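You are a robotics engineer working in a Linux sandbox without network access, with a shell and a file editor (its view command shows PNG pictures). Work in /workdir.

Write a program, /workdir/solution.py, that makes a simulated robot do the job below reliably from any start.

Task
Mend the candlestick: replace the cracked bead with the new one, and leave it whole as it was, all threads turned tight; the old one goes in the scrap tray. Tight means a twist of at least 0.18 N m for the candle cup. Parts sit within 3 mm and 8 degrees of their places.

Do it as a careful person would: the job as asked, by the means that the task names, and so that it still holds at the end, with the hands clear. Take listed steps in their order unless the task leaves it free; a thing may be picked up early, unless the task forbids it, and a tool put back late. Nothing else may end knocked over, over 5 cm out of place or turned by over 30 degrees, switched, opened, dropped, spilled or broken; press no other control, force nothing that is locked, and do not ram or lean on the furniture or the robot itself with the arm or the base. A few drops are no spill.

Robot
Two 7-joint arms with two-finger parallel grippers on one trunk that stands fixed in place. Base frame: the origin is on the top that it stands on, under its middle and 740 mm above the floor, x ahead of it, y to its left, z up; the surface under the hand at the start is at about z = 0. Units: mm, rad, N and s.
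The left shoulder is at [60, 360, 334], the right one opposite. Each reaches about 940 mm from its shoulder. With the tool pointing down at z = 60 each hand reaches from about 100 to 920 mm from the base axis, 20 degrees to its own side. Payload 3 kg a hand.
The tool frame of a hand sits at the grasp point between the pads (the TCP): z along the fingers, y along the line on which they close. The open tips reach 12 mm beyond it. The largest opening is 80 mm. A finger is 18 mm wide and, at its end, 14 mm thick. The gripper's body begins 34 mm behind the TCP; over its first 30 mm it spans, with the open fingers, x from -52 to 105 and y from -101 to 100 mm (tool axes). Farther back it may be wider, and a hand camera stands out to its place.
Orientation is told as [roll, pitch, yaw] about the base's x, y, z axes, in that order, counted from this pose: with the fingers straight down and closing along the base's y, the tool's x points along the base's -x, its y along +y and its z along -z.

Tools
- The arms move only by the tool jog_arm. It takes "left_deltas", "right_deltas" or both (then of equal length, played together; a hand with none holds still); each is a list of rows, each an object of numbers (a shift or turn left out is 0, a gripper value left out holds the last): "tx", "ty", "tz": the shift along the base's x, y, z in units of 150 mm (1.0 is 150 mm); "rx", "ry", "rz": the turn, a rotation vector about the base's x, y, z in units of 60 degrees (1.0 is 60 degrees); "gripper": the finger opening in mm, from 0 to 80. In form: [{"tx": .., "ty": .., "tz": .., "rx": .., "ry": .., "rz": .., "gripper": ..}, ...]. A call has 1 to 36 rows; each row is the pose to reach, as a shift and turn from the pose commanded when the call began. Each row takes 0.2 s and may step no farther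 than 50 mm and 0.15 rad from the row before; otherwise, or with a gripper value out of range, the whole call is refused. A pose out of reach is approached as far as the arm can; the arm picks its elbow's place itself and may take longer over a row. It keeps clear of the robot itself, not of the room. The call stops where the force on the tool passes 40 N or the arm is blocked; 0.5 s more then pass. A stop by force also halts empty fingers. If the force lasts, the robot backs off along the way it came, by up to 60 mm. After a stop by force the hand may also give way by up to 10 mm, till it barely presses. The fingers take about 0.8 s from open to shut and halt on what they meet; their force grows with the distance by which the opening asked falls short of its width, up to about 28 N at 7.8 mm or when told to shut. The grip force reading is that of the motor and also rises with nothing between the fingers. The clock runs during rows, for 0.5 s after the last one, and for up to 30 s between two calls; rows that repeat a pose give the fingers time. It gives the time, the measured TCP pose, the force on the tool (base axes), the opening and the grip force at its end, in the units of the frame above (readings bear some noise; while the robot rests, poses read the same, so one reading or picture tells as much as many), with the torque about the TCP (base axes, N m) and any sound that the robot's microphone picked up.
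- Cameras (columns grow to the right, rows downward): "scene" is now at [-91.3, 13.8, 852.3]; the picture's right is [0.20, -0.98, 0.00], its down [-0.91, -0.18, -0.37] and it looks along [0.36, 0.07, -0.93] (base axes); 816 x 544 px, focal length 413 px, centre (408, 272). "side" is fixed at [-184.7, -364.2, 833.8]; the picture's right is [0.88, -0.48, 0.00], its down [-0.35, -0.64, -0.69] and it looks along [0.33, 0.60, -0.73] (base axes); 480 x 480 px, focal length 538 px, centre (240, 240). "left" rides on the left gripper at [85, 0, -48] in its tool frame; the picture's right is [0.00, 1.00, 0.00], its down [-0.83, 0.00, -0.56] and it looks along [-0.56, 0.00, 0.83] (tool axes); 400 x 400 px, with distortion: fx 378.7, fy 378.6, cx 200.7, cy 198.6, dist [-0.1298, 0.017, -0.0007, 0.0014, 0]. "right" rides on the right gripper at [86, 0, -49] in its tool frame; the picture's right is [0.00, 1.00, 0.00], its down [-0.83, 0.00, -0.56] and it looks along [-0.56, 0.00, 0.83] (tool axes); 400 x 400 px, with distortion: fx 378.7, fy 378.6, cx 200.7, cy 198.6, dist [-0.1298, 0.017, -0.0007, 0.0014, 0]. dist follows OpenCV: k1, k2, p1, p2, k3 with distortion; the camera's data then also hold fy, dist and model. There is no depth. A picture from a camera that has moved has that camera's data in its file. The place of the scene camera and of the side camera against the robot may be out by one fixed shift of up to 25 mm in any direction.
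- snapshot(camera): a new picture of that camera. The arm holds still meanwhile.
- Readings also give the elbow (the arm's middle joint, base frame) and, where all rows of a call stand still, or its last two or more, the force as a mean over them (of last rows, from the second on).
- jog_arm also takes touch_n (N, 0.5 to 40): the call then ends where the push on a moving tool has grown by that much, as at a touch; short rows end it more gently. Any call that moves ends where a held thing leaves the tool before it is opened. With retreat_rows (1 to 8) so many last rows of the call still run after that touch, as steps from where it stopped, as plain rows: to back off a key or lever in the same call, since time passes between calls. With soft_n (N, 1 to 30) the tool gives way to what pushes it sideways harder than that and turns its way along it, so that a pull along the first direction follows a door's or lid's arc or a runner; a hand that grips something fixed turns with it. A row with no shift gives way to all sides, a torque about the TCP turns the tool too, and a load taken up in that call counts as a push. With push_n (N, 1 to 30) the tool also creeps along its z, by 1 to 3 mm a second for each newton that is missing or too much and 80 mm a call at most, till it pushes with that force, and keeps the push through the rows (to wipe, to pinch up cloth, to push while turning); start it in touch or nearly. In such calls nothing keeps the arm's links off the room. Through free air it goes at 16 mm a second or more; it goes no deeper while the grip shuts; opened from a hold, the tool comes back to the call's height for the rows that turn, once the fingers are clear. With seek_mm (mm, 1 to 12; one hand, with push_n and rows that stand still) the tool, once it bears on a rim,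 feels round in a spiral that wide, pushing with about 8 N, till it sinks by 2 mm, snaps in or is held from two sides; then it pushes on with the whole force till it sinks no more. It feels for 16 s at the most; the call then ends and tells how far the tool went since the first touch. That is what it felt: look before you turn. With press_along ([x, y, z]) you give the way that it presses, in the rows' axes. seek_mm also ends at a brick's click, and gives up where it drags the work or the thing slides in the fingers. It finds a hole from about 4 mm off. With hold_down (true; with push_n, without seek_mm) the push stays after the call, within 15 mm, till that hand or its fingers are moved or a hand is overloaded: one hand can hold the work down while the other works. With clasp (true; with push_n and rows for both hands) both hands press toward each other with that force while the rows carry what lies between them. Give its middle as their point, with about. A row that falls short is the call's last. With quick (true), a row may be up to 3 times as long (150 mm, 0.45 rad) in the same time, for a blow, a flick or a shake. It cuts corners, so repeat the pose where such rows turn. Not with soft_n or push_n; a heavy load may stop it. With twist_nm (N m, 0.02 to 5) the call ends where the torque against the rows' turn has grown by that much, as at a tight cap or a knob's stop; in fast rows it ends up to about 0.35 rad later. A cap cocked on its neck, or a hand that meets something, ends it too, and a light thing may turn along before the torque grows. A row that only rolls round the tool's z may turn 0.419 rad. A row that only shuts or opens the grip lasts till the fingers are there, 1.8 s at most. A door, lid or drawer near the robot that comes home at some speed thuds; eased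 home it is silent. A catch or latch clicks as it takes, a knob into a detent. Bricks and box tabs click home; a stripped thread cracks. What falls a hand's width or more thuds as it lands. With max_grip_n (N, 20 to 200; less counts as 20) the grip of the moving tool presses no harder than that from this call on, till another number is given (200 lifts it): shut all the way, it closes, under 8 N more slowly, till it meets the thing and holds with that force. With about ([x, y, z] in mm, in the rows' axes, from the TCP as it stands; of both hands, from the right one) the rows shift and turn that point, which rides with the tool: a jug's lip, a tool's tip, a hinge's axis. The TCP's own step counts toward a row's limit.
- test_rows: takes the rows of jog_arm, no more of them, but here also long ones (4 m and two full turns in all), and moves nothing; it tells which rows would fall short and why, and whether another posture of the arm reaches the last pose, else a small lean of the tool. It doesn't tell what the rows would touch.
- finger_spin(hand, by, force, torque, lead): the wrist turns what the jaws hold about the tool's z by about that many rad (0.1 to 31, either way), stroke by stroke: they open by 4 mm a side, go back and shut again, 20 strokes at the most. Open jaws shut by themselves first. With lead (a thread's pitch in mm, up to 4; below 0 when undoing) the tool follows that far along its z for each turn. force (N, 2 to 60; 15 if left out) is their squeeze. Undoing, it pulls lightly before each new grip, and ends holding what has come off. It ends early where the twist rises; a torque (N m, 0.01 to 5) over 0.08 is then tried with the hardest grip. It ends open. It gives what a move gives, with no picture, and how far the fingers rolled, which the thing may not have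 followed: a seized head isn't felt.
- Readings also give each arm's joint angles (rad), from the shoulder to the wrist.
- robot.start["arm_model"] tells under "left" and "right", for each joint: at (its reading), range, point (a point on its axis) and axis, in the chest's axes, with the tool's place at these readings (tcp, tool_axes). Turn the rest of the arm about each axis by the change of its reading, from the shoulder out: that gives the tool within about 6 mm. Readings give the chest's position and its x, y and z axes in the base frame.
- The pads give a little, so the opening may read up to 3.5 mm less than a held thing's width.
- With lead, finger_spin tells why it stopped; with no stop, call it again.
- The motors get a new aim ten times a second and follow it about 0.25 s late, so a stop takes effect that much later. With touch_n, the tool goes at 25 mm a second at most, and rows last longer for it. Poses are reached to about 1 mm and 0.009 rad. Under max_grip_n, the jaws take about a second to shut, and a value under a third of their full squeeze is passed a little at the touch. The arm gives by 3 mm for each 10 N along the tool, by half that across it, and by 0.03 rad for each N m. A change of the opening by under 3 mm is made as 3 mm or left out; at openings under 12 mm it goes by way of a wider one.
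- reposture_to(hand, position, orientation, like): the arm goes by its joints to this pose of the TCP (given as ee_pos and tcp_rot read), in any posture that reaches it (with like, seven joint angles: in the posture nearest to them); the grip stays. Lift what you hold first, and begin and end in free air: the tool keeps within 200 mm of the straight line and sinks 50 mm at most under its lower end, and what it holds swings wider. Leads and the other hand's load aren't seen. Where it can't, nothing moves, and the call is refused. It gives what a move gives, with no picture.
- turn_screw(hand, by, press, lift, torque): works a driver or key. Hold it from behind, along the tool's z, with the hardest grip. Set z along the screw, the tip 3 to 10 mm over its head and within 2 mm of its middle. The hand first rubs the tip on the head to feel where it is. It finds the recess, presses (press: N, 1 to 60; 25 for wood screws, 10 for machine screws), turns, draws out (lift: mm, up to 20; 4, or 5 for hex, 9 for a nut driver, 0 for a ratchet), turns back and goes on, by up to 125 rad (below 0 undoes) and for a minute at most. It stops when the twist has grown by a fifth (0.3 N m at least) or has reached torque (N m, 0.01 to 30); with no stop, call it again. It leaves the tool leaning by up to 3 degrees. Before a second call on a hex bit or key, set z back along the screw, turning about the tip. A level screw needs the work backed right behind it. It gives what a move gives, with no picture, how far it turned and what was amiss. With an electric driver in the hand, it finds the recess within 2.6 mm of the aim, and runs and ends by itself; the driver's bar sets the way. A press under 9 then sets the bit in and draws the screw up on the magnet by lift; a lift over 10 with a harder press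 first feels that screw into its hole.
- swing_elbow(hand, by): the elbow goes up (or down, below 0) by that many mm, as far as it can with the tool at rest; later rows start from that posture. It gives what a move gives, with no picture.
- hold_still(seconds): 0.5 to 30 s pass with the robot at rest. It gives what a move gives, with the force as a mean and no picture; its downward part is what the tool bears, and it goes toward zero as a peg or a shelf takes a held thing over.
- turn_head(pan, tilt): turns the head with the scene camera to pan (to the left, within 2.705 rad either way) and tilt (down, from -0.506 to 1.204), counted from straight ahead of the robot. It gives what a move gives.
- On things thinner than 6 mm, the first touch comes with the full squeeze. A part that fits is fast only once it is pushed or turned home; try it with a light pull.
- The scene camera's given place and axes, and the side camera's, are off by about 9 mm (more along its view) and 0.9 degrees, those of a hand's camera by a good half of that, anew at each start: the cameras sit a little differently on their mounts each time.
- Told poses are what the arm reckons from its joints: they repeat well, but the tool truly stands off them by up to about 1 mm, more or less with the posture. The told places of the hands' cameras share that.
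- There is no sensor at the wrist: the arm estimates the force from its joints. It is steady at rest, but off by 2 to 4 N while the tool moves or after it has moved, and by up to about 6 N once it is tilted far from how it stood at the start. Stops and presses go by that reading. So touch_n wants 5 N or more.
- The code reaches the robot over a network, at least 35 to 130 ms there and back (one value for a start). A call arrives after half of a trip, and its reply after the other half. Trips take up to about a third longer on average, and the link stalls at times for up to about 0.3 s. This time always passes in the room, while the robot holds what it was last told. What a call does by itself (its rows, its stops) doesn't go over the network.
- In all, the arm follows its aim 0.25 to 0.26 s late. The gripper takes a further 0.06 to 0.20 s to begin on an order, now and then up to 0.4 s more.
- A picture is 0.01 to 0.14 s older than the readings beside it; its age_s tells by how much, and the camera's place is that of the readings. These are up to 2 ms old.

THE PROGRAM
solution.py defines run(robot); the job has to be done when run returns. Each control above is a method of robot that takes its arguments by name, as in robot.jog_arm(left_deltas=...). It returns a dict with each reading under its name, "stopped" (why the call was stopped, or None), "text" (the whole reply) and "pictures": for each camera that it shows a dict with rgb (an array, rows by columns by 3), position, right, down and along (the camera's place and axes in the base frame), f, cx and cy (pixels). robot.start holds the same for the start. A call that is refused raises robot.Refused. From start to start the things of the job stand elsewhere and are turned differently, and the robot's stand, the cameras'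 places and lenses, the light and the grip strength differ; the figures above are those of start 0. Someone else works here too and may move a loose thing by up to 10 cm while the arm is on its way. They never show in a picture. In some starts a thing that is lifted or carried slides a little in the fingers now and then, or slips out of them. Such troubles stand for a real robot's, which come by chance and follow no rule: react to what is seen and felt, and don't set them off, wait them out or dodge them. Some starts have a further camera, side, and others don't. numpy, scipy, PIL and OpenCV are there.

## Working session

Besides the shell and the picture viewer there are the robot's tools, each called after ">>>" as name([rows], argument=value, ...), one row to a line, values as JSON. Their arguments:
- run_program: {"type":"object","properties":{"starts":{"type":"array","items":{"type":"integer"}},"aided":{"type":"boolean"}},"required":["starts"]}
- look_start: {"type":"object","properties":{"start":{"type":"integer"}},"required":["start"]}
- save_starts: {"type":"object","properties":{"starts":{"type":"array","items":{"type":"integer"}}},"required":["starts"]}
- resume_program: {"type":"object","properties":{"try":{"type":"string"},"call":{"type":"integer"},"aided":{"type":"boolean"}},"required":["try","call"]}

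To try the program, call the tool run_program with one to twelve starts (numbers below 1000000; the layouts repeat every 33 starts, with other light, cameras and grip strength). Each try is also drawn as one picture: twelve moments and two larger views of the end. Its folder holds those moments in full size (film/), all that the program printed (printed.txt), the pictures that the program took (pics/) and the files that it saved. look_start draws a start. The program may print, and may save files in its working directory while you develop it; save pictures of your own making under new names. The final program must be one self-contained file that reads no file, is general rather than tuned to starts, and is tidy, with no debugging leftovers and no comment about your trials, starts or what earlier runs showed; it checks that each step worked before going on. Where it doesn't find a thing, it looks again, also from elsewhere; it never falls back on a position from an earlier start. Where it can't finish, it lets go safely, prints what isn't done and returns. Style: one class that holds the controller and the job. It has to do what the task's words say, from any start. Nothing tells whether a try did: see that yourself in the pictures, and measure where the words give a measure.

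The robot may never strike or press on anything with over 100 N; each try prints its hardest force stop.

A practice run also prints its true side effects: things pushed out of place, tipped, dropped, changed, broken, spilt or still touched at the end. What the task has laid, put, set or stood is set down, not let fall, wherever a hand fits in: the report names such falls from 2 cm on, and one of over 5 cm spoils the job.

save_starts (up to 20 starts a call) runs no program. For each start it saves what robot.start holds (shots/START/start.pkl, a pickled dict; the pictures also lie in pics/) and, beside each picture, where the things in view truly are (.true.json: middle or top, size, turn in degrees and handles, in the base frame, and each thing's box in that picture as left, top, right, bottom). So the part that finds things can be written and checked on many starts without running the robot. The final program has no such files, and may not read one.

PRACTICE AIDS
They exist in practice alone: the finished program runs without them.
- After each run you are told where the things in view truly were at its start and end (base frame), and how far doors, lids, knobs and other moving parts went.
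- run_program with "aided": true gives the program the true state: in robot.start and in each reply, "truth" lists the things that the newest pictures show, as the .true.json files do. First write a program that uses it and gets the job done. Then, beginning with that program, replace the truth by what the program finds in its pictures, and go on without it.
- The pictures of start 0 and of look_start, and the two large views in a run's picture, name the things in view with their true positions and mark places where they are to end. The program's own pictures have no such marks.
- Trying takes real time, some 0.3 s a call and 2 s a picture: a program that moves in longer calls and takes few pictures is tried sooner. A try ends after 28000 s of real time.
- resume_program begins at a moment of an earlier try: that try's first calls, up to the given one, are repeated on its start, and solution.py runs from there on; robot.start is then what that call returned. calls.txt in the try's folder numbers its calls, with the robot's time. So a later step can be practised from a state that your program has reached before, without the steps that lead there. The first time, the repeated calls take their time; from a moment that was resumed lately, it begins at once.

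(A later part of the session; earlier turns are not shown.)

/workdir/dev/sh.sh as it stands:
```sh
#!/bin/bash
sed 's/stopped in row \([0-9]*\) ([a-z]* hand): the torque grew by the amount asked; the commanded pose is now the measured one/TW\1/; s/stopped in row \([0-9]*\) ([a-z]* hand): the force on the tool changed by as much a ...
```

>>> run_program(starts=[7,8,9,15,22,2,16,18,27,19,25,14], aided=true)

```text
start 7: the program ran to its end; ended at 910 s after 619 calls; force stops 1, the hardest at 40 N; side effects: none; picture: runs/026_start7/film.png
truly, at the start (base frame, mm): candlestick foot middle [215.0, 126.0, 81.0], turned -154.0 degrees; large bead middle [215.0, 126.0, 51.0], turned -154.0 degrees; bead middle [90.0, -3.0, 18.0], turned 27.0 degrees; flat bead middle [215.0, 126.0, 117.0], turned -154.0 degrees; small bead middle [215.0, 126.0, 140.0], turned -154.0 degrees; candle cup middle [215.0, 126.0, 173.0], turned -154.0 degrees; cracked bead middle [215.0, 126.0, 90.0], turned -154.0 degrees; scrap tray top [40.0, -154.0, 4.0], turned -58.0 degrees; candlestick leaflet middle [440.0, 206.0, 133.0], turned -87.0 degrees
truly, at the end (base frame, mm): candlestick foot middle [209.0, 141.0, 81.0], turned 173.0 degrees; large bead middle [209.0, 141.0, 51.0], turned 173.0 degrees; bead middle [210.0, 141.0, 90.0], turned 75.0 degrees; flat bead middle [210.0, 141.0, 117.0], turned -79.0 degrees; small bead middle [210.0, 141.0, 140.0], turned -47.0 degrees; candle cup middle [209.0, 141.0, 173.0], turned -167.0 degrees; cracked bead middle [38.0, -154.0, 22.0], turned 150.0 degrees; scrap tray top [40.0, -154.0, 4.0], turned -58.0 degrees; candlestick leaflet middle [440.0, 206.0, 133.0], turned -87.0 degrees
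1 Trouble: the right arm has no clear way there.
1 Trouble: the left arm has no clear way there.
3 Trouble: the fingers missed the new bead.
1 Trouble: the arm was stopped on its way: stopped (right hand): the force on the tool passe
1 Trouble: the flat bead isn't where it was.
1 Trouble: the flat bead didn't find the rod.
3 Trouble: the candle cup didn't find the rod.
1 The candlestick is mended.

start 8: the program ran to its end; ended at 1047 s after 726 calls; force stops 0; side effects: none; picture: runs/026_start8/film.png
truly, at the start (base frame, mm): candlestick foot middle [164.0, 241.0, 81.0], turned -118.0 degrees; large bead middle [164.0, 241.0, 51.0], turned -118.0 degrees; bead middle [91.0, 43.0, 18.0], turned 16.0 degrees; flat bead middle [164.0, 241.0, 117.0], turned -118.0 degrees; small bead middle [164.0, 241.0, 140.0], turned -118.0 degrees; candle cup middle [164.0, 241.0, 173.0], turned -118.0 degrees; cracked bead middle [164.0, 241.0, 90.0], turned -118.0 degrees; scrap tray top [179.0, -139.0, 4.0], turned 116.0 degrees; candlestick leaflet middle [475.0, 83.0, 133.0], turned -78.0 degrees
truly, at the end (base frame, mm): candlestick foot middle [160.0, 246.0, 81.0], turned -128.0 degrees; large bead middle [160.0, 246.0, 51.0], turned -128.0 degrees; bead middle [160.0, 246.0, 90.0], turned 4.0 degrees; flat bead middle [160.0, 246.0, 117.0], turned -134.0 degrees; small bead middle [160.0, 246.0, 140.0], turned -137.0 degrees; candle cup middle [160.0, 246.0, 173.0], turned -99.0 degrees; cracked bead middle [178.0, -140.0, 22.0], turned -55.0 degrees; scrap tray top [179.0, -139.0, 4.0], turned 116.0 degrees
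1 Trouble: the new bead didn't find the rod.
1 Trouble: the right arm has no clear way there.
1 Trouble: the left arm has too few views of the candlestick.
1 The candlestick is mended.

start 9: the program ran to its end; ended at 721 s after 471 calls; force stops 0; side effects: none; picture: runs/026_start9/film.png
truly, at the start (base frame, mm): candlestick foot middle [100.0, 134.0, 81.0], turned -60.0 degrees; large bead middle [100.0, 134.0, 51.0], turned -60.0 degrees; bead middle [124.0, 26.0, 18.0], turned -3.0 degrees; flat bead middle [100.0, 134.0, 117.0], turned -60.0 degrees; small bead middle [100.0, 134.0, 140.0], turned -60.0 degrees; candle cup middle [100.0, 134.0, 173.0], turned -60.0 degrees; cracked bead middle [100.0, 134.0, 90.0], turned -60.0 degrees; scrap tray top [58.0, -150.0, 4.0], turned -111.0 degrees; candlestick leaflet middle [437.0, 128.0, 133.0], turned -102.0 degrees
truly, at the end (base frame, mm): candlestick foot middle [105.0, 144.0, 81.0], turned -85.0 degrees; large bead middle [105.0, 144.0, 51.0], turned -85.0 degrees; bead middle [105.0, 145.0, 90.0], turned 13.0 degrees; flat bead middle [105.0, 144.0, 117.0], turned -79.0 degrees; small bead middle [105.0, 144.0, 140.0], turned -67.0 degrees; candle cup middle [105.0, 144.0, 173.0], turned 93.0 degrees; cracked bead middle [58.0, -150.0, 22.0], turned -58.0 degrees; scrap tray top [58.0, -150.0, 4.0], turned -111.0 degrees
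1 Trouble: the right arm has no clear way there.
1 Trouble: the left arm has no clear way there.
1 Trouble: the small bead didn't find the rod.
1 The candlestick is mended.

start 15: the program ran to its end; ended at 597 s after 409 calls; force stops 0; side effects: none; picture: runs/026_start15/film.png
truly, at the start (base frame, mm): candlestick foot middle [240.0, -79.0, 81.0], turned 134.0 degrees; large bead middle [240.0, -79.0, 51.0], turned 134.0 degrees; bead middle [109.0, 39.0, 18.0], turned -77.0 degrees; flat bead middle [240.0, -79.0, 117.0], turned 134.0 degrees; small bead middle [240.0, -79.0, 140.0], turned 134.0 degrees; candle cup middle [240.0, -79.0, 173.0], turned 134.0 degrees; cracked bead middle [240.0, -79.0, 90.0], turned 134.0 degrees; scrap tray top [85.0, 163.0, 4.0], turned 119.0 degrees
truly, at the end (base frame, mm): candlestick foot middle [241.0, -84.0, 81.0], turned 123.0 degrees; large bead middle [241.0, -84.0, 51.0], turned 123.0 degrees; bead middle [241.0, -84.0, 90.0], turned -48.0 degrees; flat bead middle [241.0, -84.0, 117.0], turned 57.0 degrees; small bead middle [241.0, -84.0, 140.0], turned 138.0 degrees; candle cup middle [241.0, -84.0, 173.0], turned -156.0 degrees; cracked bead middle [84.0, 162.0, 22.0], turned -164.0 degrees; scrap tray top [85.0, 163.0, 4.0], turned 119.0 degrees
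1 Trouble: can't get over the rod.
1 The candlestick is mended.

start 22: the program ran to its end; ended at 656 s after 444 calls; force stops 0; side effects: none; picture: runs/026_start22/film.png
truly, at the start (base frame, mm): candlestick foot middle [204.0, 142.0, 81.0], turned -123.0 degrees; large bead middle [204.0, 142.0, 51.0], turned -123.0 degrees; bead middle [231.0, -48.0, 18.0], turned 5.0 degrees; flat bead middle [204.0, 142.0, 117.0], turned -123.0 degrees; small bead middle [204.0, 142.0, 140.0], turned -123.0 degrees; candle cup middle [204.0, 142.0, 173.0], turned -123.0 degrees; cracked bead middle [204.0, 142.0, 90.0], turned -123.0 degrees; scrap tray top [225.0, -161.0, 4.0], turned -111.0 degrees; candlestick leaflet middle [482.0, 95.0, 133.0], turned -80.0 degrees
truly, at the end (base frame, mm): candlestick foot middle [199.0, 157.0, 81.0], turned -166.0 degrees; large bead middle [199.0, 157.0, 51.0], turned -166.0 degrees; bead middle [199.0, 158.0, 90.0], turned -147.0 degrees; flat bead middle [199.0, 158.0, 117.0], turned -154.0 degrees; small bead middle [199.0, 158.0, 140.0], turned -84.0 degrees; candle cup middle [199.0, 157.0, 173.0], turned 144.0 degrees; cracked bead middle [224.0, -160.0, 22.0], turned -89.0 degrees; scrap tray top [225.0, -161.0, 4.0], turned -111.0 degrees
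2 Trouble: the small bead didn't find the rod.
1 The candlestick is mended.

start 2: the program ran to its end; ended at 874 s after 562 calls; force stops 0; side effects: none; picture: runs/026_start2/film.png
truly, at the start (base frame, mm): candlestick foot middle [53.0, -144.0, 81.0], turned -59.0 degrees; large bead middle [53.0, -144.0, 51.0], turned -59.0 degrees; bead middle [268.0, -89.0, 18.0], turned -3.0 degrees; flat bead middle [53.0, -144.0, 117.0], turned -59.0 degrees; small bead middle [53.0, -144.0, 140.0], turned -59.0 degrees; candle cup middle [53.0, -144.0, 173.0], turned -59.0 degrees; cracked bead middle [53.0, -144.0, 90.0], turned -59.0 degrees; scrap tray top [230.0, -318.0, 4.0], turned -62.0 degrees; candlestick leaflet middle [427.0, -97.0, 133.0], turned -92.0 degrees
truly, at the end (base frame, mm): candlestick foot middle [55.0, -145.0, 81.0], turned -73.0 degrees; large bead middle [56.0, -145.0, 51.0], turned -73.0 degrees; bead middle [55.0, -145.0, 90.0], turned 162.0 degrees; flat bead middle [55.0, -144.0, 117.0], turned -78.0 degrees; small bead middle [55.0, -145.0, 140.0], turned -92.0 degrees; candle cup middle [55.0, -145.0, 173.0], turned 172.0 degrees; cracked bead middle [233.0, -314.0, 22.0], turned -28.0 degrees; scrap tray top [230.0, -318.0, 4.0], turned -62.0 degrees; scrap tray middle [230.0, -318.0, 12.0], turned -62.0 degrees
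6 Trouble: the candle cup didn't find the rod.
1 The candlestick is mended.

start 16: the program ran to its end; ended at 900 s after 577 calls; force stops 0; side effects: none; picture: runs/026_start16/film.png
truly, at the start (base frame, mm): candlestick foot middle [50.0, 183.0, 81.0], turned -75.0 degrees; large bead middle [50.0, 183.0, 51.0], turned -75.0 degrees; bead middle [222.0, 125.0, 18.0], turned -70.0 degrees; flat bead middle [50.0, 183.0, 117.0], turned -75.0 degrees; small bead middle [50.0, 183.0, 140.0], turned -75.0 degrees; candle cup middle [50.0, 183.0, 173.0], turned -75.0 degrees; cracked bead middle [50.0, 183.0, 90.0], turned -75.0 degrees; scrap tray top [145.0, -6.0, 4.0], turned -19.0 degrees; candlestick leaflet middle [413.0, 91.0, 133.0], turned -100.0 degrees
truly, at the end (base frame, mm): candlestick foot middle [48.0, 188.0, 81.0], turned -97.0 degrees; large bead middle [48.0, 188.0, 51.0], turned -97.0 degrees; bead middle [48.0, 187.0, 90.0], turned 16.0 degrees; flat bead middle [49.0, 188.0, 117.0], turned -150.0 degrees; small bead middle [49.0, 188.0, 140.0], turned -78.0 degrees; candle cup middle [48.0, 188.0, 173.0], turned -61.0 degrees; cracked bead middle [143.0, -8.0, 22.0], turned 32.0 degrees; scrap tray top [145.0, -6.0, 4.0], turned -19.0 degrees
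1 Trouble: the right arm has no clear way there.
1 Trouble: the left arm has too few views of the candlestick.
3 Trouble: the new bead didn't find the rod.
1 Trouble: the candle cup didn't find the rod.
1 The candlestick is mended.

start 18: the program ran to its end; ended at 1875 s after 1257 calls; force stops 0; side effects: none; picture: runs/026_start18/film.png
truly, at the start (base frame, mm): candlestick foot middle [91.0, 205.0, 81.0], turned -102.0 degrees; large bead middle [91.0, 205.0, 51.0], turned -102.0 degrees; bead middle [175.0, 48.0, 18.0], turned -65.0 degrees; flat bead middle [91.0, 205.0, 117.0], turned -102.0 degrees; small bead middle [91.0, 205.0, 140.0], turned -102.0 degrees; candle cup middle [91.0, 205.0, 173.0], turned -102.0 degrees; cracked bead middle [91.0, 205.0, 90.0], turned -102.0 degrees; scrap tray top [155.0, -139.0, 4.0], turned -163.0 degrees; candlestick leaflet middle [413.0, 108.0, 133.0], turned -100.0 degrees
truly, at the end (base frame, mm): candlestick foot middle [94.0, 216.0, 81.0], turned -135.0 degrees; large bead middle [94.0, 216.0, 51.0], turned -136.0 degrees; bead middle [93.0, 217.0, 90.0], turned -147.0 degrees; flat bead middle [93.0, 217.0, 117.0], turned -142.0 degrees; small bead middle [94.0, 217.0, 140.0], turned -123.0 degrees; candle cup middle [94.0, 216.0, 173.0], turned -100.0 degrees; cracked bead middle [155.0, -143.0, 22.0], turned 34.0 degrees; scrap tray top [155.0, -139.0, 4.0], turned -163.0 degrees
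1 Trouble: the right arm has no clear way there.
6 Trouble: the new bead isn't where it was.
6 Trouble: can't find the new bead.
1 Trouble: the new bead didn't find the rod.
1 The candlestick is mended.

start 27: the program ran to its end; ended at 734 s after 473 calls; force stops 0; side effects: none; picture: runs/026_start27/film.png
truly, at the start (base frame, mm): candlestick foot middle [18.0, -173.0, 81.0], turned 92.0 degrees; large bead middle [18.0, -173.0, 51.0], turned 92.0 degrees; bead middle [108.0, -75.0, 18.0], turned -42.0 degrees; flat bead middle [18.0, -173.0, 117.0], turned 92.0 degrees; small bead middle [18.0, -173.0, 140.0], turned 92.0 degrees; candle cup middle [18.0, -173.0, 173.0], turned 92.0 degrees; cracked bead middle [18.0, -173.0, 90.0], turned 92.0 degrees; scrap tray top [157.0, 52.0, 4.0], turned 109.0 degrees
truly, at the end (base frame, mm): candlestick foot middle [16.0, -177.0, 81.0], turned 91.0 degrees; large bead middle [16.0, -177.0, 51.0], turned 90.0 degrees; bead middle [16.0, -177.0, 90.0], turned 24.0 degrees; flat bead middle [16.0, -177.0, 117.0], turned 104.0 degrees; small bead middle [16.0, -177.0, 140.0], turned 100.0 degrees; candle cup middle [16.0, -177.0, 173.0], turned -81.0 degrees; cracked bead middle [157.0, 50.0, 22.0], turned 85.0 degrees; scrap tray top [157.0, 52.0, 4.0], turned 109.0 degrees
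1 Trouble: the left arm has no clear way there.
1 Trouble: the right arm has too few views of the candlestick.
1 The candlestick is mended.

start 19: the program ran to its end; ended at 725 s after 526 calls; force stops 0; side effects: none; picture: runs/026_start19/film.png
truly, at the start (base frame, mm): candlestick foot middle [138.0, 25.0, 81.0], turned 70.0 degrees; large bead middle [138.0, 25.0, 51.0], turned 70.0 degrees; bead middle [39.0, -87.0, 18.0], turned -162.0 degrees; flat bead middle [138.0, 25.0, 117.0], turned 70.0 degrees; small bead middle [138.0, 25.0, 140.0], turned 70.0 degrees; candle cup middle [138.0, 25.0, 173.0], turned 70.0 degrees; cracked bead middle [138.0, 25.0, 90.0], turned 70.0 degrees; scrap tray top [70.0, 202.0, 4.0], turned -169.0 degrees
truly, at the end (base frame, mm): candlestick foot middle [138.0, 37.0, 81.0], turned 51.0 degrees; large bead middle [138.0, 38.0, 51.0], turned 51.0 degrees; bead middle [138.0, 38.0, 90.0], turned -139.0 degrees; flat bead middle [138.0, 38.0, 117.0], turned 55.0 degrees; small bead middle [138.0, 38.0, 140.0], turned -25.0 degrees; candle cup middle [138.0, 37.0, 173.0], turned 36.0 degrees; cracked bead middle [66.0, 205.0, 23.0], turned -176.0 degrees; scrap tray top [70.0, 202.0, 4.0], turned -169.0 degrees
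5 Trouble: the flat bead didn't find the rod.
2 Trouble: the candle cup didn't find the rod.
1 The candlestick is mended.

start 25: the program ran to its end; ended at 736 s after 504 calls; force stops 1, the hardest at 40 N; side effects: none; picture: runs/026_start25/film.png
truly, at the start (base frame, mm): candlestick foot middle [226.0, 109.0, 81.0], turned -94.0 degrees; large bead middle [226.0, 109.0, 51.0], turned -94.0 degrees; bead middle [89.0, -62.0, 18.0], turned 156.0 degrees; flat bead middle [226.0, 109.0, 117.0], turned -94.0 degrees; small bead middle [226.0, 109.0, 140.0], turned -94.0 degrees; candle cup middle [226.0, 109.0, 173.0], turned -94.0 degrees; cracked bead middle [226.0, 109.0, 90.0], turned -94.0 degrees; scrap tray top [199.0, -67.0, 4.0], turned 105.0 degrees; candlestick leaflet middle [462.0, 164.0, 133.0], turned -84.0 degrees; scrap tray middle [199.0, -67.0, 12.0], turned 105.0 degrees
truly, at the end (base frame, mm): candlestick foot middle [233.0, 110.0, 81.0], turned -166.0 degrees; large bead middle [233.0, 110.0, 51.0], turned -166.0 degrees; bead middle [233.0, 109.0, 90.0], turned 37.0 degrees; flat bead middle [233.0, 110.0, 117.0], turned -150.0 degrees; small bead middle [233.0, 110.0, 140.0], turned -108.0 degrees; candle cup middle [233.0, 110.0, 173.0], turned -32.0 degrees; cracked bead middle [198.0, -67.0, 22.0], turned 16.0 degrees; scrap tray top [199.0, -67.0, 4.0], turned 105.0 degrees
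1 Trouble: the right arm has no clear way there.
1 Trouble: can't get over the rod.
1 Trouble: the new bead didn't find the rod.
1 Trouble: the small bead didn't come up cleanly.
1 Trouble: the small bead didn't find the rod.
1 The candlestick is mended.

start 14: the program ran to its end; ended at 603 s after 403 calls; force stops 0; side effects: none; picture: runs/026_start14/film.png
truly, at the start (base frame, mm): candlestick foot middle [238.0, -16.0, 81.0], turned -75.0 degrees; large bead middle [238.0, -16.0, 51.0], turned -75.0 degrees; bead middle [111.0, 109.0, 18.0], turned -142.0 degrees; flat bead middle [238.0, -16.0, 117.0], turned -75.0 degrees; small bead middle [238.0, -16.0, 140.0], turned -75.0 degrees; candle cup middle [238.0, -16.0, 173.0], turned -75.0 degrees; cracked bead middle [238.0, -16.0, 90.0], turned -75.0 degrees; scrap tray top [74.0, -141.0, 4.0], turned 104.0 degrees; candlestick leaflet middle [474.0, -90.0, 133.0], turned -83.0 degrees
truly, at the end (base frame, mm): candlestick foot middle [242.0, -17.0, 81.0], turned -84.0 degrees; large bead middle [242.0, -17.0, 51.0], turned -84.0 degrees; bead middle [242.0, -17.0, 90.0], turned 115.0 degrees; flat bead middle [241.0, -17.0, 117.0], turned -24.0 degrees; small bead middle [242.0, -17.0, 140.0], turned -58.0 degrees; candle cup middle [242.0, -17.0, 173.0], turned 50.0 degrees; cracked bead middle [73.0, -141.0, 22.0], turned 19.0 degrees; scrap tray top [74.0, -141.0, 4.0], turned 104.0 degrees
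1 Trouble: the small bead didn't find the rod.
1 The candlestick is mended.
```

```bash
cd /workdir && for r in 2 19 16 22; do echo == $r; bash dev/sh.sh 026_start$r 260 | grep -E "thread|held|stick|Trouble|touch_n': 6|settle|seized" | awk '/thread/{f=1} f' | head -60; done
```

```text
== 2
[208] t=352 cpu=26 thread () left
held True (new,[4.79,0.46,1.22],[0.75,0.0,-0.66]) world [85.56,-134.71,191.63] tilt 0.1 true [85,-136,190] y177 t0
stick [53.02,-143.26,0.0] top [53.03,-143.25,51.0] true [53,-144,81] y-58 t0 [53,-144,51] y-58 t0
settle True [[0.73,0.35,0.12,0.44],[-0.27,0.35,0.12,0.13],[-0.47,-0.85,-0.28,0.13],[0.73,0.25,-0.08,0.14]]
[218] {'touch_n': 6} p[57.0,-142.4,168.6] yaw 0.27 F[1.5,0.1,1.8] M[-0.05,0.18,-0.19] op 38.1  None 
stick [53.2,-143.59,0.0] top [52.92,-143.79,90.0] true [53,-144,81] y-58 t0 [53,-144,90] y177 t0
seized (flat,[-5.28,0.0,5.88],[0.65,-0.0,-0.76]) op 42.2 grip 34.0 true [182,121,10] y-133 t0 foot [53,-144,81] y-58 t0
[231] t=388 cpu=28 thread () left
held True (flat,[-5.42,0.7,4.34],[0.65,-0.0,-0.76]) world [85.02,-134.62,182.78] tilt 0.3 true [84,-136,182] y-62 t0
stick [53.2,-143.13,0.0] top [52.92,-143.36,90.0] true [53,-144,81] y-58 t0 [53,-144,90] y177 t0
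settle True [[0.0,0.14,-0.32,0.22],[0.2,0.14,-0.32,0.22],[-0.6,-0.36,0.68,0.68],[0.2,0.14,-0.72,0.14]]
[240] {'touch_n': 6} p[52.5,-143.7,169.7] yaw 0.26 F[1.0,0.5,2.8] M[-0.07,0.02,-0.07] op 42.2  None 
stick [53.38,-143.33,0.0] top [52.98,-143.22,117.5] true [53,-144,81] y-58 t0 [52,-144,118] y-62 t0
settle True [[-0.48,0.38,0.42,0.35],[-0.28,0.38,0.32,0.34],[0.42,-0.52,0.12,0.45],[0.22,-0.32,-0.98,0.32]]
seized (small,[-0.51,-0.0,4.66],[0.64,-0.0,-0.77]) op 32.3 grip 33.8 true [150,-1,13] y-118 t1 foot [53,-144,81] y-58 t0
[255] t=420 cpu=30 thread () left
held True (small,[0.12,0.15,2.9],[0.64,-0.0,-0.77]) world [86.04,-143.47,187.16] tilt 0.2 true [85,-144,185] y-77 t1
stick [53.28,-143.32,0.0] top [52.89,-143.33,117.5] true [53,-144,81] y-58 t0 [52,-144,118] y-62 t0
settle True [[0.17,-0.04,-0.45,0.2],[0.07,0.06,-0.45,0.27],[-0.73,0.16,0.45,0.39],[0.17,0.06,-0.65,0.62]]
[263] {'touch_n': 6} p[55.3,-143.6,168.4] yaw -0.00 F[0.2,-0.6,1.5] M[0.12,-0.03,-0.2] op 32.3  None 
stick [53.16,-143.29,0.0] top [53.59,-143.48,140.0] true [53,-144,81] y-58 t0 [53,-144,140] y-77 t0
settle True [[1.02,-0.25,-0.2,0.28],[-0.38,-0.35,0.1,0.42],[-0.48,0.75,-0.0,0.43],[0.92,-0.45,0.2,0.27]]
seized (cup,[0.65,-0.0,6.2],[0.0,0.0,-1.0]) op 29.6 grip 34.0 true [181,-181,20] y68 t0 foot [53,-144,81] y-58 t0
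[279] t=451 cpu=32 thread () left
held True (cup,[1.91,-0.25,4.04],[-0.0,0.0,-1.0]) world [45.17,-172.78,193.87] tilt 0.2 true [45,-174,192] y30 t0
stick [53.18,-143.45,0.0] top [53.24,-143.8,140.0] true [53,-144,81] y-58 t0 [53,-144,140] y-77 t0
settle True [[-0.21,0.15,-0.44,0.22],[-0.11,0.55,0.96,0.59],[-0.11,-0.25,-0.54,0.3],[-0.01,-0.25,-0.44,0.22]]
[288] {'touch_n': 6} p[53.0,-145.7,186.0] yaw -1.84 F[1.7,-0.3,1.3] M[0.08,0.09,0.0] op 29.6 [0.171,0.703,1.449,2.302,-0.901,0.967,0.367] TOUCH4
Trouble: the candle cup didn't find the rod.
[289] t=463 cpu=34 thread () left
held True (cup,[2.08,0.34,3.94],[-0.0,0.0,-1.0]) world [76.29,-165.08,191.66] tilt 0.1 true [77,-166,190] y90 t0
stick [52.64,-143.59,0.0] top [53.15,-143.86,140.0] true [53,-144,81] y-58 t0 [53,-144,140] y-77 t0
[296] {'touch_n': 6} p[54.2,-146.5,186.8] yaw -0.79 F[0.7,0.6,1.1] M[-0.01,0.13,0.04] op 29.6 [0.159,0.808,1.484,2.286,-0.986,1.047,1.459] TOUCH4
Trouble: the candle cup didn't find the rod.
[297] t=474 cpu=34 thread () left
held True (cup,[1.24,0.02,3.81],[-0.0,0.0,-1.0]) world [44.79,-112.11,192.19] tilt 0.2 true [45,-112,190] y-120 t0
stick [53.04,-143.69,0.0] top [53.09,-143.36,140.0] true [53,-144,81] y-58 t0 [53,-144,140] y-77 t0
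settle True [[-0.45,0.34,0.79,0.22],[-0.35,0.14,-0.01,0.22],[0.75,-0.16,-0.31,0.36],[-0.75,0.04,-0.11,0.52]]
[308] {'touch_n': 6} p[53.0,-143.4,186.0] yaw 1.83 F[0.5,0.5,0.0] M[0.01,0.01,-0.11] op 29.6 [0.141,0.939,1.524,2.286,-1.087,1.138,-2.147] TOUCH4
Trouble: the candle cup didn't find the rod.
[309] t=490 cpu=35 thread () left
held True (cup,[1.38,0.44,4.3],[-0.0,0.0,-1.0]) world [75.51,-120.96,191.1] tilt 0.0 true [76,-121,189] y-179 t0
stick [53.01,-143.75,0.0] top [53.39,-143.56,140.0] true [53,-144,81] y-58 t0 [53,-144,140] y-77 t0
held True (cup,[1.58,-0.55,4.07],[-0.0,0.0,-1.0]) world [179.78,-89.14,79.83] tilt 0.2 true [179,-90,78] y-44 t0
[319] {'touch_n': 6} p[178.4,-90.7,26.0] yaw -3.14 F[0.7,1.1,0.3] M[-0.09,-0.01,-0.01] op 29.6 [0.73,0.504,0.464,2.428,-0.723,0.33,-1.304] TOUCH3
seized (cup,[-0.05,0.0,6.0],[0.0,-0.0,-1.0]) op 29.6 grip 34.1 true [179,-90,20] y-44 t0 foot [53,-144,81] y-58 t0
[329] t=523 cpu=40 thread () left
held True (cup,[0.86,0.4,3.76],[-0.0,-0.0,-1.0]) world [75.0,-121.51,193.75] tilt 0.2 true [75,-122,192] y179 t0
stick [52.9,-143.58,0.0] top [53.3,-143.37,140.0] true [53,-144,81] y-58 t0 [53,-144,140] y-77 t0
settle True [[-0.4,0.26,-0.16,0.34],[-0.3,0.36,0.84,0.34],[-0.3,-0.14,0.44,0.57],[0.5,-0.24,-0.56,0.53]]
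[340] {'touch_n': 6} p[53.9,-143.8,185.9] yaw 0.78 F[1.2,-1.7,-0.5] M[0.28,0.09,-0.04] op 29.6 [0.147,0.887,1.508,2.286,-1.049,1.105,-3.218] TOUCH4
Trouble: the candle cup didn't find the rod.
[341] t=538 cpu=41 thread () left
held True (cup,[1.29,-0.59,4.29],[-0.0,-0.0,-1.0]) world [22.61,-134.26,191.11] tilt 0.1 true [22,-135,189] y-60 t0
stick [53.16,-143.57,0.0] top [52.67,-143.42,140.0] true [53,-144,81] y-58 t0 [53,-144,140] y-77 t0
settle True [[-0.05,-0.42,0.31,0.17],[0.25,0.78,0.21,0.45],[0.35,-0.22,-0.19,0.12],[0.25,-0.22,-0.09,0.17]]
[350] {'touch_n': 6} p[51.3,-145.0,186.8] yaw 2.88 F[1.3,1.6,0.4] M[-0.07,0.14,0.0] op 29.6 [0.15,1.028,1.55,2.271,-1.15,1.218,-1.059] TOUCH5
Trouble: the candle cup didn't find the rod.
[351] t=551 cpu=42 thread () left
held True (cup,[1.93,-0.59,4.31],[-0.0,-0.0,-1.0]) world [31.64,-165.92,192.29] tilt 0.1 true [31,-167,190] y0 t0
== 19
[210] t=321 cpu=28 thread () right
held True (new,[5.35,-0.29,1.15],[0.64,0.0,-0.76]) world [167.97,42.33,191.37] tilt 0.1 true [167,42,190] y-117 t1
stick [139.98,26.71,0.0] top [139.93,26.71,51.0] true [140,26,81] y72 t0 [140,26,51] y72 t0
settle True [[-0.01,-0.38,0.07,0.37],[0.09,0.42,-0.03,0.09],[-0.01,-0.68,-0.33,0.14],[-0.01,0.42,-0.23,0.09]]
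[220] {'touch_n': 6} p[144.1,29.1,168.9] yaw 0.53 F[0.6,-0.5,1.4] M[0.11,0.06,-0.08] op 38.0  None 
stick [139.91,26.29,0.0] top [139.88,26.91,90.0] true [140,26,81] y72 t0 [139,27,90] y-117 t0
settle True [[-0.52,0.14,0.92,0.45],[-0.12,0.04,-0.78,0.03],[0.88,-0.16,0.32,0.15],[0.08,-0.26,0.02,0.09]]
seized (flat,[-5.17,0.0,6.1],[0.64,-0.0,-0.76]) op 42.2 grip 38.5 true [119,-180,10] y87 t0 foot [140,26,81] y72 t0
[237] t=355 cpu=30 thread () right
held True (flat,[-4.28,-0.5,5.16],[0.64,-0.0,-0.76]) world [167.88,42.22,183.2] tilt 0.3 true [167,42,182] y82 t0
stick [139.91,26.58,0.0] top [139.86,26.97,90.0] true [140,26,81] y72 t0 [139,27,90] y-117 t0
settle True [[0.6,0.86,-0.21,0.29],[-0.9,-0.14,0.39,0.14],[0.6,-0.54,-0.41,0.38],[0.4,-0.44,-0.51,0.16]]
[247] {'touch_n': 6} p[139.5,27.6,177.5] yaw 0.53 F[0.2,-0.7,1.2] M[0.1,-0.02,0.04] op 42.2 [1.267,0.124,-0.08,2.346,0.433,1.29,0.4] TOUCH5
Trouble: the flat bead didn't find the rod.
[248] t=366 cpu=31 thread () right
held True (flat,[-4.14,-0.3,5.11],[0.64,-0.0,-0.76]) world [162.63,49.29,181.73] tilt 0.1 true [162,49,180] y96 t0
stick [140.14,26.51,0.0] top [140.12,26.9,90.0] true [140,26,81] y72 t0 [139,27,90] y-117 t0
settle True [[-0.66,0.74,0.42,0.09],[0.14,-0.06,0.32,0.08],[0.24,-0.16,-0.08,0.09],[0.34,-0.06,0.02,0.08]]
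[257] {'touch_n': 6} p[141.2,27.4,177.9] yaw 0.78 F[-0.1,-0.8,0.4] M[0.0,0.04,0.01] op 42.2 [0.642,0.201,0.597,2.283,0.195,1.332,0.372] TOUCH5
Trouble: the flat bead didn't find the rod.
[258] t=376 cpu=32 thread () right
held True (flat,[-4.15,-0.29,4.96],[0.64,-0.0,-0.76]) world [171.66,34.9,181.83] tilt 0.2 true [171,35,180] y66 t0
stick [139.64,26.63,0.0] top [139.76,26.97,90.0] true [140,26,81] y72 t0 [139,27,90] y-117 t0
settle True [[-0.23,1.19,0.53,0.26],[-0.43,-0.41,0.13,0.26],[-0.33,-0.51,0.13,0.34],[0.37,0.39,-1.07,0.24]]
[268] {'touch_n': 6} p[139.2,26.8,177.8] yaw 0.26 F[0.5,0.1,0.1] M[0.09,0.09,0.07] op 42.2 [0.098,0.133,1.054,2.443,0.464,1.141,0.609] TOUCH4
Trouble: the flat bead didn't find the rod.
[269] t=388 cpu=33 thread () right
held True (flat,[-4.31,0.07,4.74],[0.64,-0.0,-0.76]) world [170.03,18.19,181.7] tilt 0.2 true [169,18,180] y37 t0
stick [139.99,27.01,0.0] top [140.03,27.19,90.0] true [140,26,81] y72 t0 [139,27,90] y-117 t0
held True (flat,[-4.13,-0.17,4.78],[0.64,-0.0,-0.76]) world [170.1,-146.7,55.28] tilt 0.2 true [170,-147,54] y111 t0
[278] {'touch_n': 6} p[150.3,-179.6,17.6] yaw 1.04 F[0.3,0.5,0.6] M[-0.07,0.19,-0.01] op 42.2 [0.819,0.3,0.225,2.81,-0.084,0.742,0.098] TOUCH2
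settle True [[1.0,0.47,0.32,0.45],[-0.6,-0.23,-0.48,0.24],[-0.5,-0.23,-0.48,0.13],[0.4,-0.43,0.42,0.74]]
seized (flat,[-5.4,0.0,6.44],[0.64,0.01,-0.76]) op 42.2 grip 39.2 true [150,-181,10] y111 t1 foot [140,26,81] y72 t0
[291] t=415 cpu=36 thread () right
held True (flat,[-3.86,0.12,5.19],[0.64,0.01,-0.76]) world [171.0,19.23,183.14] tilt 0.3 true [170,19,181] y47 t0
stick [139.71,27.18,0.0] top [139.7,27.33,90.0] true [140,26,81] y72 t0 [139,27,90] y-117 t0
settle True [[-0.04,0.02,-0.56,0.26],[-0.24,-0.08,0.74,0.3],[0.56,0.02,-0.56,0.44],[-0.14,0.12,0.84,0.34]]
[301] {'touch_n': 6} p[139.9,27.0,177.2] yaw -0.25 F[0.2,0.0,0.7] M[0.0,-0.16,0.29] op 42.2 [1.075,-0.07,0.059,2.634,0.908,0.944,0.702] TOUCH5
Trouble: the flat bead didn't find the rod.
[302] t=427 cpu=37 thread () right
held True (flat,[-4.39,-0.44,5.9],[0.64,0.01,-0.76]) world [147.92,57.68,180.86] tilt 0.0 true [147,57,179] y137 t1
stick [139.48,26.15,0.0] top [139.6,26.65,90.0] true [140,26,81] y72 t0 [139,27,90] y-117 t0
settle True [[0.19,0.22,-0.26,0.17],[0.19,0.12,-0.16,0.17],[0.19,0.12,-0.16,0.17],[0.29,0.12,0.74,0.52]]
[312] {'touch_n': 6} p[137.7,27.1,179.1] yaw 1.31 F[-0.1,0.2,-0.5] M[-0.15,0.17,0.08] op 42.2 [1.827,0.227,-0.487,2.215,0.129,1.429,-0.058] TOUCH4
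Trouble: the flat bead didn't find the rod.
[313] t=439 cpu=38 thread () right
held True (flat,[-3.95,-0.29,5.3],[0.64,0.01,-0.76]) world [170.78,34.79,182.7] tilt 0.0 true [170,35,181] y77 t1
stick [139.77,26.66,0.0] top [139.8,27.01,90.0] true [140,26,81] y72 t0 [139,27,90] y-117 t0
settle True [[-0.41,1.09,0.31,0.0],[0.79,-0.21,0.01,0.0],[-0.41,-0.31,0.01,0.0],[-0.31,-0.21,0.11,0.0]]
[322] {'touch_n': 6} p[140.1,26.1,168.7] yaw 0.27 F[-0.9,-0.8,1.1] M[0.12,-0.05,0.1] op 42.2  None 
stick [139.89,26.49,0.0] top [140.57,26.09,117.5] true [140,26,81] y72 t0 [140,26,118] y77 t0
settle True [[-0.8,0.2,0.02,0.26],[-0.0,-0.7,0.02,0.36],[0.1,0.1,-0.08,0.52],[0.1,0.2,-0.08,0.49]]
seized (small,[-0.81,-0.0,4.93],[0.64,0.0,-0.77]) op 31.9 grip 39.1 true [149,-89,13] y-3 t1 foot [140,26,81] y72 t0
[339] t=470 cpu=40 thread () right
held True (small,[0.52,-0.24,3.41],[0.64,0.0,-0.77]) world [170.93,18.13,186.93] tilt 0.3 true [171,18,185] y-3 t0
stick [139.88,26.49,0.0] top [140.46,26.02,117.5] true [140,26,81] y72 t0 [140,26,118] y77 t0
settle True [[-0.15,0.05,0.32,0.42],[-0.25,0.05,0.12,0.34],[-0.35,0.05,0.22,0.23],[0.75,-0.05,-0.88,0.23]]
[348] {'touch_n': 6} p[142.0,26.1,168.6] yaw -0.26 F[0.0,-0.4,2.2] M[0.04,-0.23,0.04] op 31.9  None 
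stick [139.93,26.3,0.0] top [140.4,26.57,140.0] true [140,26,81] y72 t0 [140,27,140] y-3 t0
settle True [[-0.13,-0.36,0.3,0.26],[-0.13,0.54,-0.8,0.37],[-0.23,0.44,0.3,0.49],[1.07,0.74,0.2,0.31]]
== 16
[271] t=434 cpu=27 thread () right
held True (new,[4.21,-0.81,2.22],[0.52,0.0,-0.85]) world [73.35,159.75,190.3] tilt 0.3 true [73,161,190] y64 t0
stick [50.62,183.14,0.0] top [50.69,183.1,51.0] true [51,184,81] y-74 t0 [51,184,51] y-74 t0
settle True [[-0.17,0.42,0.71,0.17],[0.03,0.42,0.11,0.17],[-0.27,-0.78,-1.09,0.17],[0.43,0.22,0.41,0.47]]
[282] {'touch_n': 6} p[55.0,180.8,178.1] yaw -0.78 F[-0.5,-2.3,0.0] M[0.15,-0.13,0.01] op 37.4 [1.271,0.155,0.305,2.396,1.054,0.382,1.388] TOUCH6
Trouble: the new bead didn't find the rod.
[283] t=450 cpu=28 thread () right
held True (new,[4.16,-0.88,2.56],[0.52,0.0,-0.85]) world [72.93,160.54,189.69] tilt 0.1 true [73,161,189] y64 t0
stick [50.55,183.01,-0.0] top [50.61,182.97,51.0] true [51,184,81] y-74 t0 [51,184,51] y-74 t0
settle True [[0.13,0.38,0.6,0.35],[0.33,-0.62,0.1,0.21],[-0.07,0.78,0.2,0.16],[0.33,-0.62,-0.0,0.43]]
[292] {'touch_n': 6} p[54.9,179.2,177.7] yaw -0.79 F[0.0,-2.5,-0.8] M[0.31,0.01,0.02] op 37.4 [0.576,0.257,1.0,2.436,0.813,0.26,1.548] TOUCH6
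Trouble: the new bead didn't find the rod.
[293] t=462 cpu=29 thread () right
held True (new,[3.44,-0.8,3.32],[0.52,0.0,-0.85]) world [78.46,167.44,188.77] tilt 0.2 true [78,169,189] y79 t0
stick [50.39,182.92,0.0] top [50.45,182.89,51.0] true [51,184,81] y-74 t0 [51,184,51] y-74 t0
settle True [[-0.69,-0.28,-0.52,0.25],[1.11,-0.28,0.48,0.38],[-0.39,0.02,0.08,0.36],[0.11,0.22,-0.02,0.47]]
[302] {'touch_n': 6} p[54.4,182.3,178.6] yaw -0.52 F[-0.5,-2.0,0.8] M[0.04,-0.17,0.05] op 37.4 [0.339,0.412,1.166,2.398,0.351,0.377,1.639] TOUCH5
Trouble: the new bead didn't find the rod.
[303] t=475 cpu=30 thread () right
held True (new,[4.08,-0.9,2.49],[0.52,0.0,-0.85]) world [66.24,155.3,191.01] tilt 0.1 true [67,156,191] y49 t0
stick [50.4,182.97,0.0] top [50.46,182.92,51.0] true [51,184,81] y-74 t0 [51,184,51] y-74 t0
held True (new,[4.44,0.3,2.63],[0.52,0.0,-0.85]) world [239.16,178.5,68.79] tilt 0.1 true [240,179,68] y-71 t0
[316] {'touch_n': 6} p[264.3,180.7,18.4] yaw -3.14 F[-1.4,-1.8,3.2] M[0.07,0.03,0.2] op 37.4  None 
settle True [[0.36,0.07,-0.52,0.12],[-0.04,0.27,0.98,0.38],[0.16,0.17,-0.42,0.46],[0.06,-0.03,-0.62,0.14]]
seized (new,[4.39,0.0,2.75],[0.64,-0.0,-0.77]) op 38.1 grip 42.7 true [270,180,18] y-71 t0 foot [51,184,81] y-74 t0
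[329] t=517 cpu=33 thread () right
held True (new,[3.63,-0.76,2.84],[0.64,-0.0,-0.77]) world [73.22,159.04,189.45] tilt 0.1 true [73,160,190] y39 t0
stick [50.61,182.79,-0.0] top [50.71,182.81,51.0] true [51,184,81] y-74 t0 [51,184,51] y-74 t0
settle True [[-0.09,-0.65,-0.05,0.08],[-0.09,0.45,0.15,0.08],[-0.19,0.35,0.15,0.08],[-0.09,-0.55,-0.25,0.08]]
[340] {'touch_n': 6} p[54.8,180.8,170.9] yaw -0.80 F[-0.5,-5.1,0.1] M[0.49,-0.04,-0.01] op 38.1  None 
stick [50.23,182.46,0.0] top [50.38,182.24,90.0] true [51,184,81] y-74 t0 [51,183,90] y39 t0
seized (flat,[-5.33,-0.0,6.5],[0.64,0.0,-0.76]) op 42.2 grip 43.2 true [119,-175,10] y16 t0 foot [51,184,81] y-74 t0
[352] t=555 cpu=35 thread () right
held True (flat,[-5.81,0.05,5.48],[0.64,0.0,-0.76]) world [66.5,153.45,181.96] tilt 0.1 true [67,154,182] y-127 t0
stick [51.19,183.37,-0.0] top [51.17,183.15,90.0] true [51,184,81] y-74 t0 [51,183,90] y39 t0
[360] {'touch_n': 6} p[51.0,184.1,170.8] yaw -1.05 F[0.0,-2.5,0.3] M[-0.04,0.03,0.1] op 42.2  None 
stick [50.46,182.97,0.0] top [50.65,183.36,117.5] true [51,184,81] y-74 t0 [51,184,118] y-126 t0
seized (small,[-1.82,-0.0,5.4],[0.64,-0.0,-0.76]) op 32.3 grip 43.4 true [208,332,14] y-103 t0 foot [51,184,81] y-74 t0
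[374] t=595 cpu=37 thread () right
held True (small,[-0.3,-0.6,3.75],[0.64,-0.0,-0.76]) world [80.83,173.77,187.04] tilt 0.1 true [81,175,186] y-54 t0
stick [50.64,183.21,0.0] top [51.01,183.52,117.5] true [51,184,81] y-74 t0 [51,184,118] y-126 t0
settle True [[-1.01,0.16,-0.36,0.43],[0.39,0.06,0.64,0.13],[0.09,0.06,-0.66,0.13],[0.09,0.06,0.64,0.13]]
[384] {'touch_n': 6} p[52.8,183.2,168.6] yaw -0.26 F[-2.4,-0.1,0.9] M[-0.02,-0.41,0.0] op 32.3  None 
stick [50.6,182.99,0.0] top [50.69,182.45,140.0] true [51,184,81] y-74 t0 [51,183,140] y-54 t0
settle True [[-0.22,0.34,-0.0,0.17],[0.18,0.84,-0.0,0.21],[0.08,-0.16,-0.0,0.37]]
seized (cup,[-0.5,-0.0,6.3],[0.01,-0.0,-1.0]) op 29.6 grip 43.2 true [149,179,20] y94 t1 foot [51,184,81] y-74 t0
[398] t=628 cpu=39 thread () right
held True (cup,[0.24,0.11,6.39],[0.01,-0.0,-1.0]) world [35.26,209.74,192.21] tilt 0.2 true [35,210,192] y67 t1
stick [50.98,182.88,0.0] top [50.94,183.03,140.0] true [51,184,81] y-74 t0 [51,183,140] y-54 t0
settle True [[-0.42,0.34,0.31,0.32],[-0.22,-0.56,-0.19,0.48],[0.68,0.54,0.31,0.25],[-0.32,0.44,-0.19,0.25]]
[408] {'touch_n': 6} p[50.3,183.5,185.9] yaw 2.10 F[-0.9,0.9,-1.1] M[-0.18,-0.14,0.12] op 29.6 [0.532,0.41,1.079,2.203,-0.513,0.815,-0.155] TOUCH6
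Trouble: the candle cup didn't find the rod.
[409] t=642 cpu=40 thread () right
held True (cup,[0.5,-0.31,6.36],[0.01,-0.0,-1.0]) world [67.32,210.29,191.84] tilt 0.1 true [67,210,192] y7 t0
stick [50.54,182.74,-0.0] top [50.8,182.76,140.0] true [51,184,81] y-74 t0 [51,183,140] y-54 t0
[416] {'touch_n': 6} p[51.4,184.2,182.3] yaw 1.05 F[1.2,-3.2,2.0] M[0.18,0.13,0.21] op 29.6 [0.459,0.489,1.154,2.197,-0.613,0.836,0.953] TOUCH8
stick [51.33,183.1,-0.0] top [51.09,182.79,176.53] true [51,184,81] y-74 t0 [51,184,176] y7 t0
stick [51.4,182.9,-0.0] top [51.7,182.97,176.75] true [51,184,81] y-74 t0 [51,184,176] y7 t0
settle True [[0.3,0.13,0.75,0.37],[-0.6,-0.07,-0.45,0.32],[0.4,0.03,-0.45,0.57],[0.5,-0.17,0.65,0.3]]
seized (cup,[0.37,0.0,6.45],[-0.0,-0.0,-1.0]) op 29.6 grip 43.3 true [51,183,176] y7 t0 foot [51,183,81] y-74 t0
== 22
[191] t=306 cpu=25 thread () right
held True (new,[4.74,-0.43,2.47],[0.64,0.0,-0.77]) world [230.85,129.44,190.93] tilt 0.1 true [231,129,190] y-100 t0
stick [203.05,144.9,0.0] top [203.22,145.06,51.0] true [204,145,81] y-119 t0 [204,145,51] y-119 t0
settle True [[0.71,0.53,-0.57,0.13],[-0.99,-0.57,0.43,0.3],[0.41,0.63,0.63,0.28],[0.11,-0.17,-0.17,0.28]]
[200] {'touch_n': 6} p[207.9,142.4,170.0] yaw -0.52 F[0.1,0.5,2.4] M[-0.17,-0.13,0.18] op 38.3  None 
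stick [203.15,145.11,0.0] top [203.04,145.56,90.0] true [204,145,81] y-119 t0 [204,145,90] y-100 t0
settle True [[-0.25,0.18,0.02,0.58],[1.15,-0.02,-0.08,0.59],[-0.05,0.08,0.12,0.29]]
seized (flat,[-5.09,-0.0,6.18],[0.64,0.0,-0.77]) op 42.2 grip 25.0 true [115,-55,10] y-53 t0 foot [204,145,81] y-119 t0
[214] t=336 cpu=27 thread () right
held True (flat,[-4.47,-0.13,5.12],[0.64,0.0,-0.77]) world [231.35,129.01,182.6] tilt 0.1 true [232,129,182] y-107 t0
stick [202.98,145.1,0.0] top [202.93,145.5,90.0] true [204,145,81] y-119 t0 [204,145,90] y-100 t0
settle True [[-0.32,0.02,0.1,0.15],[-0.32,0.02,0.3,0.04],[0.78,-0.08,0.3,0.04],[-0.22,0.12,0.2,0.04]]
[223] {'touch_n': 6} p[202.9,145.3,168.5] yaw -0.53 F[1.1,-1.1,2.8] M[-0.03,0.0,0.14] op 42.2  None 
stick [203.1,145.19,0.0] top [203.1,145.22,117.5] true [204,145,81] y-119 t0 [204,145,118] y-107 t0
settle True [[0.84,-0.1,0.22,0.43],[-0.36,-0.4,-0.08,0.26],[0.24,-0.5,0.02,0.17],[0.44,0.7,0.02,0.67]]
seized (small,[-1.05,-0.0,4.86],[0.64,-0.01,-0.77]) op 32.6 grip 25.0 true [31,180,13] y-117 t1 foot [204,145,81] y-119 t0
[239] t=367 cpu=29 thread () right
held True (small,[0.43,-0.2,3.56],[0.64,-0.01,-0.77]) world [230.85,129.42,187.33] tilt 0.3 true [231,129,185] y-112 t2
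stick [203.04,145.07,0.0] top [203.14,145.12,117.5] true [204,145,81] y-119 t0 [204,145,118] y-107 t0
settle True [[0.4,0.54,0.54,0.33],[0.4,0.44,-0.36,0.59],[-0.4,-0.66,0.64,0.21],[0.4,0.24,-0.76,0.32]]
[249] {'touch_n': 6} p[205.4,144.5,176.8] yaw -0.53 F[0.8,-1.4,0.5] M[0.14,0.07,0.05] op 32.4 [0.695,0.222,0.443,2.3,0.897,0.81,0.958] TOUCH4
Trouble: the small bead didn't find the rod.
[250] t=379 cpu=31 thread () right
held True (small,[2.16,-0.63,1.9],[0.64,-0.01,-0.77]) world [231.22,160.82,188.13] tilt 0.1 true [232,162,184] y-51 t6
stick [203.66,144.52,0.0] top [203.24,144.76,117.5] true [204,145,81] y-119 t0 [204,145,118] y-107 t0
settle True [[0.22,-0.29,0.23,0.14],[0.52,-0.39,0.03,0.14],[-0.28,0.51,0.23,0.13],[-0.28,0.51,0.23,0.06]]
[260] {'touch_n': 6} p[207.1,146.7,176.8] yaw 0.52 F[3.9,-1.2,-1.6] M[0.14,0.35,-0.16] op 32.2 [0.873,0.487,0.311,1.834,0.265,1.415,0.552] TOUCH4
Trouble: the small bead didn't find the rod.
[261] t=390 cpu=32 thread () right
held True (small,[1.87,-0.32,1.21],[0.64,-0.01,-0.77]) world [226.66,168.01,185.56] tilt 0.1 true [227,169,181] y-35 t8
stick [203.81,144.9,0.0] top [203.28,145.07,117.5] true [204,145,81] y-119 t0 [204,145,118] y-107 t0
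settle True [[0.3,-0.53,1.47,0.38],[0.1,0.47,1.67,0.26],[0.2,0.37,1.47,0.26],[0.8,0.27,0.17,0.2]]
[271] {'touch_n': 6} p[204.3,145.1,165.9] yaw 0.78 F[4.0,1.1,-0.6] M[-0.06,0.24,0.01] op 32.0 [1.403,0.543,-0.241,1.744,0.353,1.552,0.236] TOUCH8
stick [199.62,147.12,-0.0] top [198.92,147.55,140.0] true [200,147,81] y-118 t0 [200,147,140] y-35 t0
settle True [[-0.29,0.93,-0.1,0.33],[0.11,-0.37,0.9,0.31],[-0.59,-0.27,-1.1,0.47],[0.71,0.33,0.9,0.3]]
seized (cup,[0.62,-0.0,6.8],[0.0,0.0,-1.0]) op 29.6 grip 25.1 true [301,60,20] y-146 t0 foot [200,147,81] y-118 t0
[288] t=423 cpu=34 thread () right
held True (cup,[1.46,0.39,5.47],[0.0,0.0,-1.0]) world [230.49,154.82,193.43] tilt 0.2 true [232,155,192] y-133 t0
stick [198.95,147.92,-0.0] top [198.7,148.02,140.0] true [200,147,81] y-118 t0 [200,147,140] y-35 t0
settle True [[-0.27,-0.41,0.54,0.27],[-0.17,0.39,0.14,0.18],[0.03,0.39,-0.26,0.57],[-0.17,-0.31,0.44,0.21]]
[297] {'touch_n': 6} p[200.4,147.7,182.9] yaw 0.26 F[0.2,-0.3,-1.0] M[-0.06,0.11,0.06] op 29.6 [1.389,0.155,-0.089,2.299,0.024,0.682,1.019] TOUCH8
stick [199.21,148.2,-0.0] top [199.1,148.03,176.79] true [200,148,81] y-118 t0 [200,148,176] y-133 t0
stick [199.48,148.1,-0.0] top [199.91,148.03,176.76] true [200,148,81] y-118 t0 [200,148,176] y-133 t0
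settle True [[0.39,-0.53,0.54,0.52],[0.09,0.77,0.14,0.33],[-0.31,0.07,-0.16,0.33]]
seized (cup,[-0.11,-0.0,5.84],[-0.0,0.0,-1.0]) op 29.6 grip 24.6 true [200,148,176] y-133 t0 foot [200,148,81] y-118 t0
stick [199.4,148.15,-0.0] top [199.86,148.08,176.26] true [200,148,81] y-118 t0 [200,148,175] y47 t0
seized (cup,[-0.29,-0.0,6.04],[-0.0,0.0,-1.0]) op 29.6 grip 25.0 true [200,148,175] y47 t0 foot [200,148,81] y-118 t0
stick [199.33,148.3,-0.0] top [199.78,148.24,175.84] true [200,148,81] y-118 t0 [200,148,175] y-134 t0
settle True [[0.52,-0.54,0.06,0.4],[-0.28,0.46,0.16,0.65],[-0.38,-0.44,-0.44,0.45],[0.62,-0.44,-0.24,0.45]]
seized (cup,[-0.42,-0.0,5.67],[-0.0,-0.0,-1.0]) op 29.6 grip 25.1 true [200,148,175] y-134 t0 foot [200,148,81] y-118 t0
stick [199.13,148.88,0.0] top [199.56,148.8,175.26] true [200,149,81] y-119 t0 [200,149,174] y46 t0
settle True [[-0.96,-0.1,-0.26,0.27],[0.54,0.0,0.84,0.17],[-0.26,-0.3,-0.26,0.66],[0.54,0.4,-0.16,0.2]]
seized (cup,[-0.69,0.0,5.74],[0.0,0.0,-1.0]) op 29.6 grip 25.0 true [200,149,174] y46 t0 foot [200,149,81] y-119 t0
stick [198.79,149.24,0.0] top [199.26,149.11,174.9] true [199,149,81] y-119 t0 [199,149,174] y-134 t0
settle True [[0.54,0.19,-0.7,0.33],[0.14,0.49,0.1,0.23],[-0.76,-0.61,0.1,0.29],[0.94,-0.61,0.2,0.31]]
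seized (cup,[-0.77,-0.0,6.2],[0.0,0.0,-1.0]) op 29.6 grip 24.4 true [199,149,174] y-134 t0 foot [199,149,81] y-119 t0
stick [198.76,149.35,-0.0] top [199.21,149.21,174.2] true [199,149,81] y-119 t0 [199,149,173] y46 t0
settle True [[-0.91,-0.71,0.3,0.26],[0.19,0.49,0.3,0.3],[0.29,0.49,-1.0,0.52],[0.09,-0.61,0.4,0.33]]
seized (cup,[0.16,-0.0,6.3],[0.0,-0.0,-1.0]) op 29.6 grip 24.9 true [199,149,173] y46 t0 foot [199,149,81] y-119 t0
stick [198.45,149.69,-0.0] top [198.3,149.46,173.69] true [199,149,81] y-119 t0 [199,149,173] y-134 t0
```

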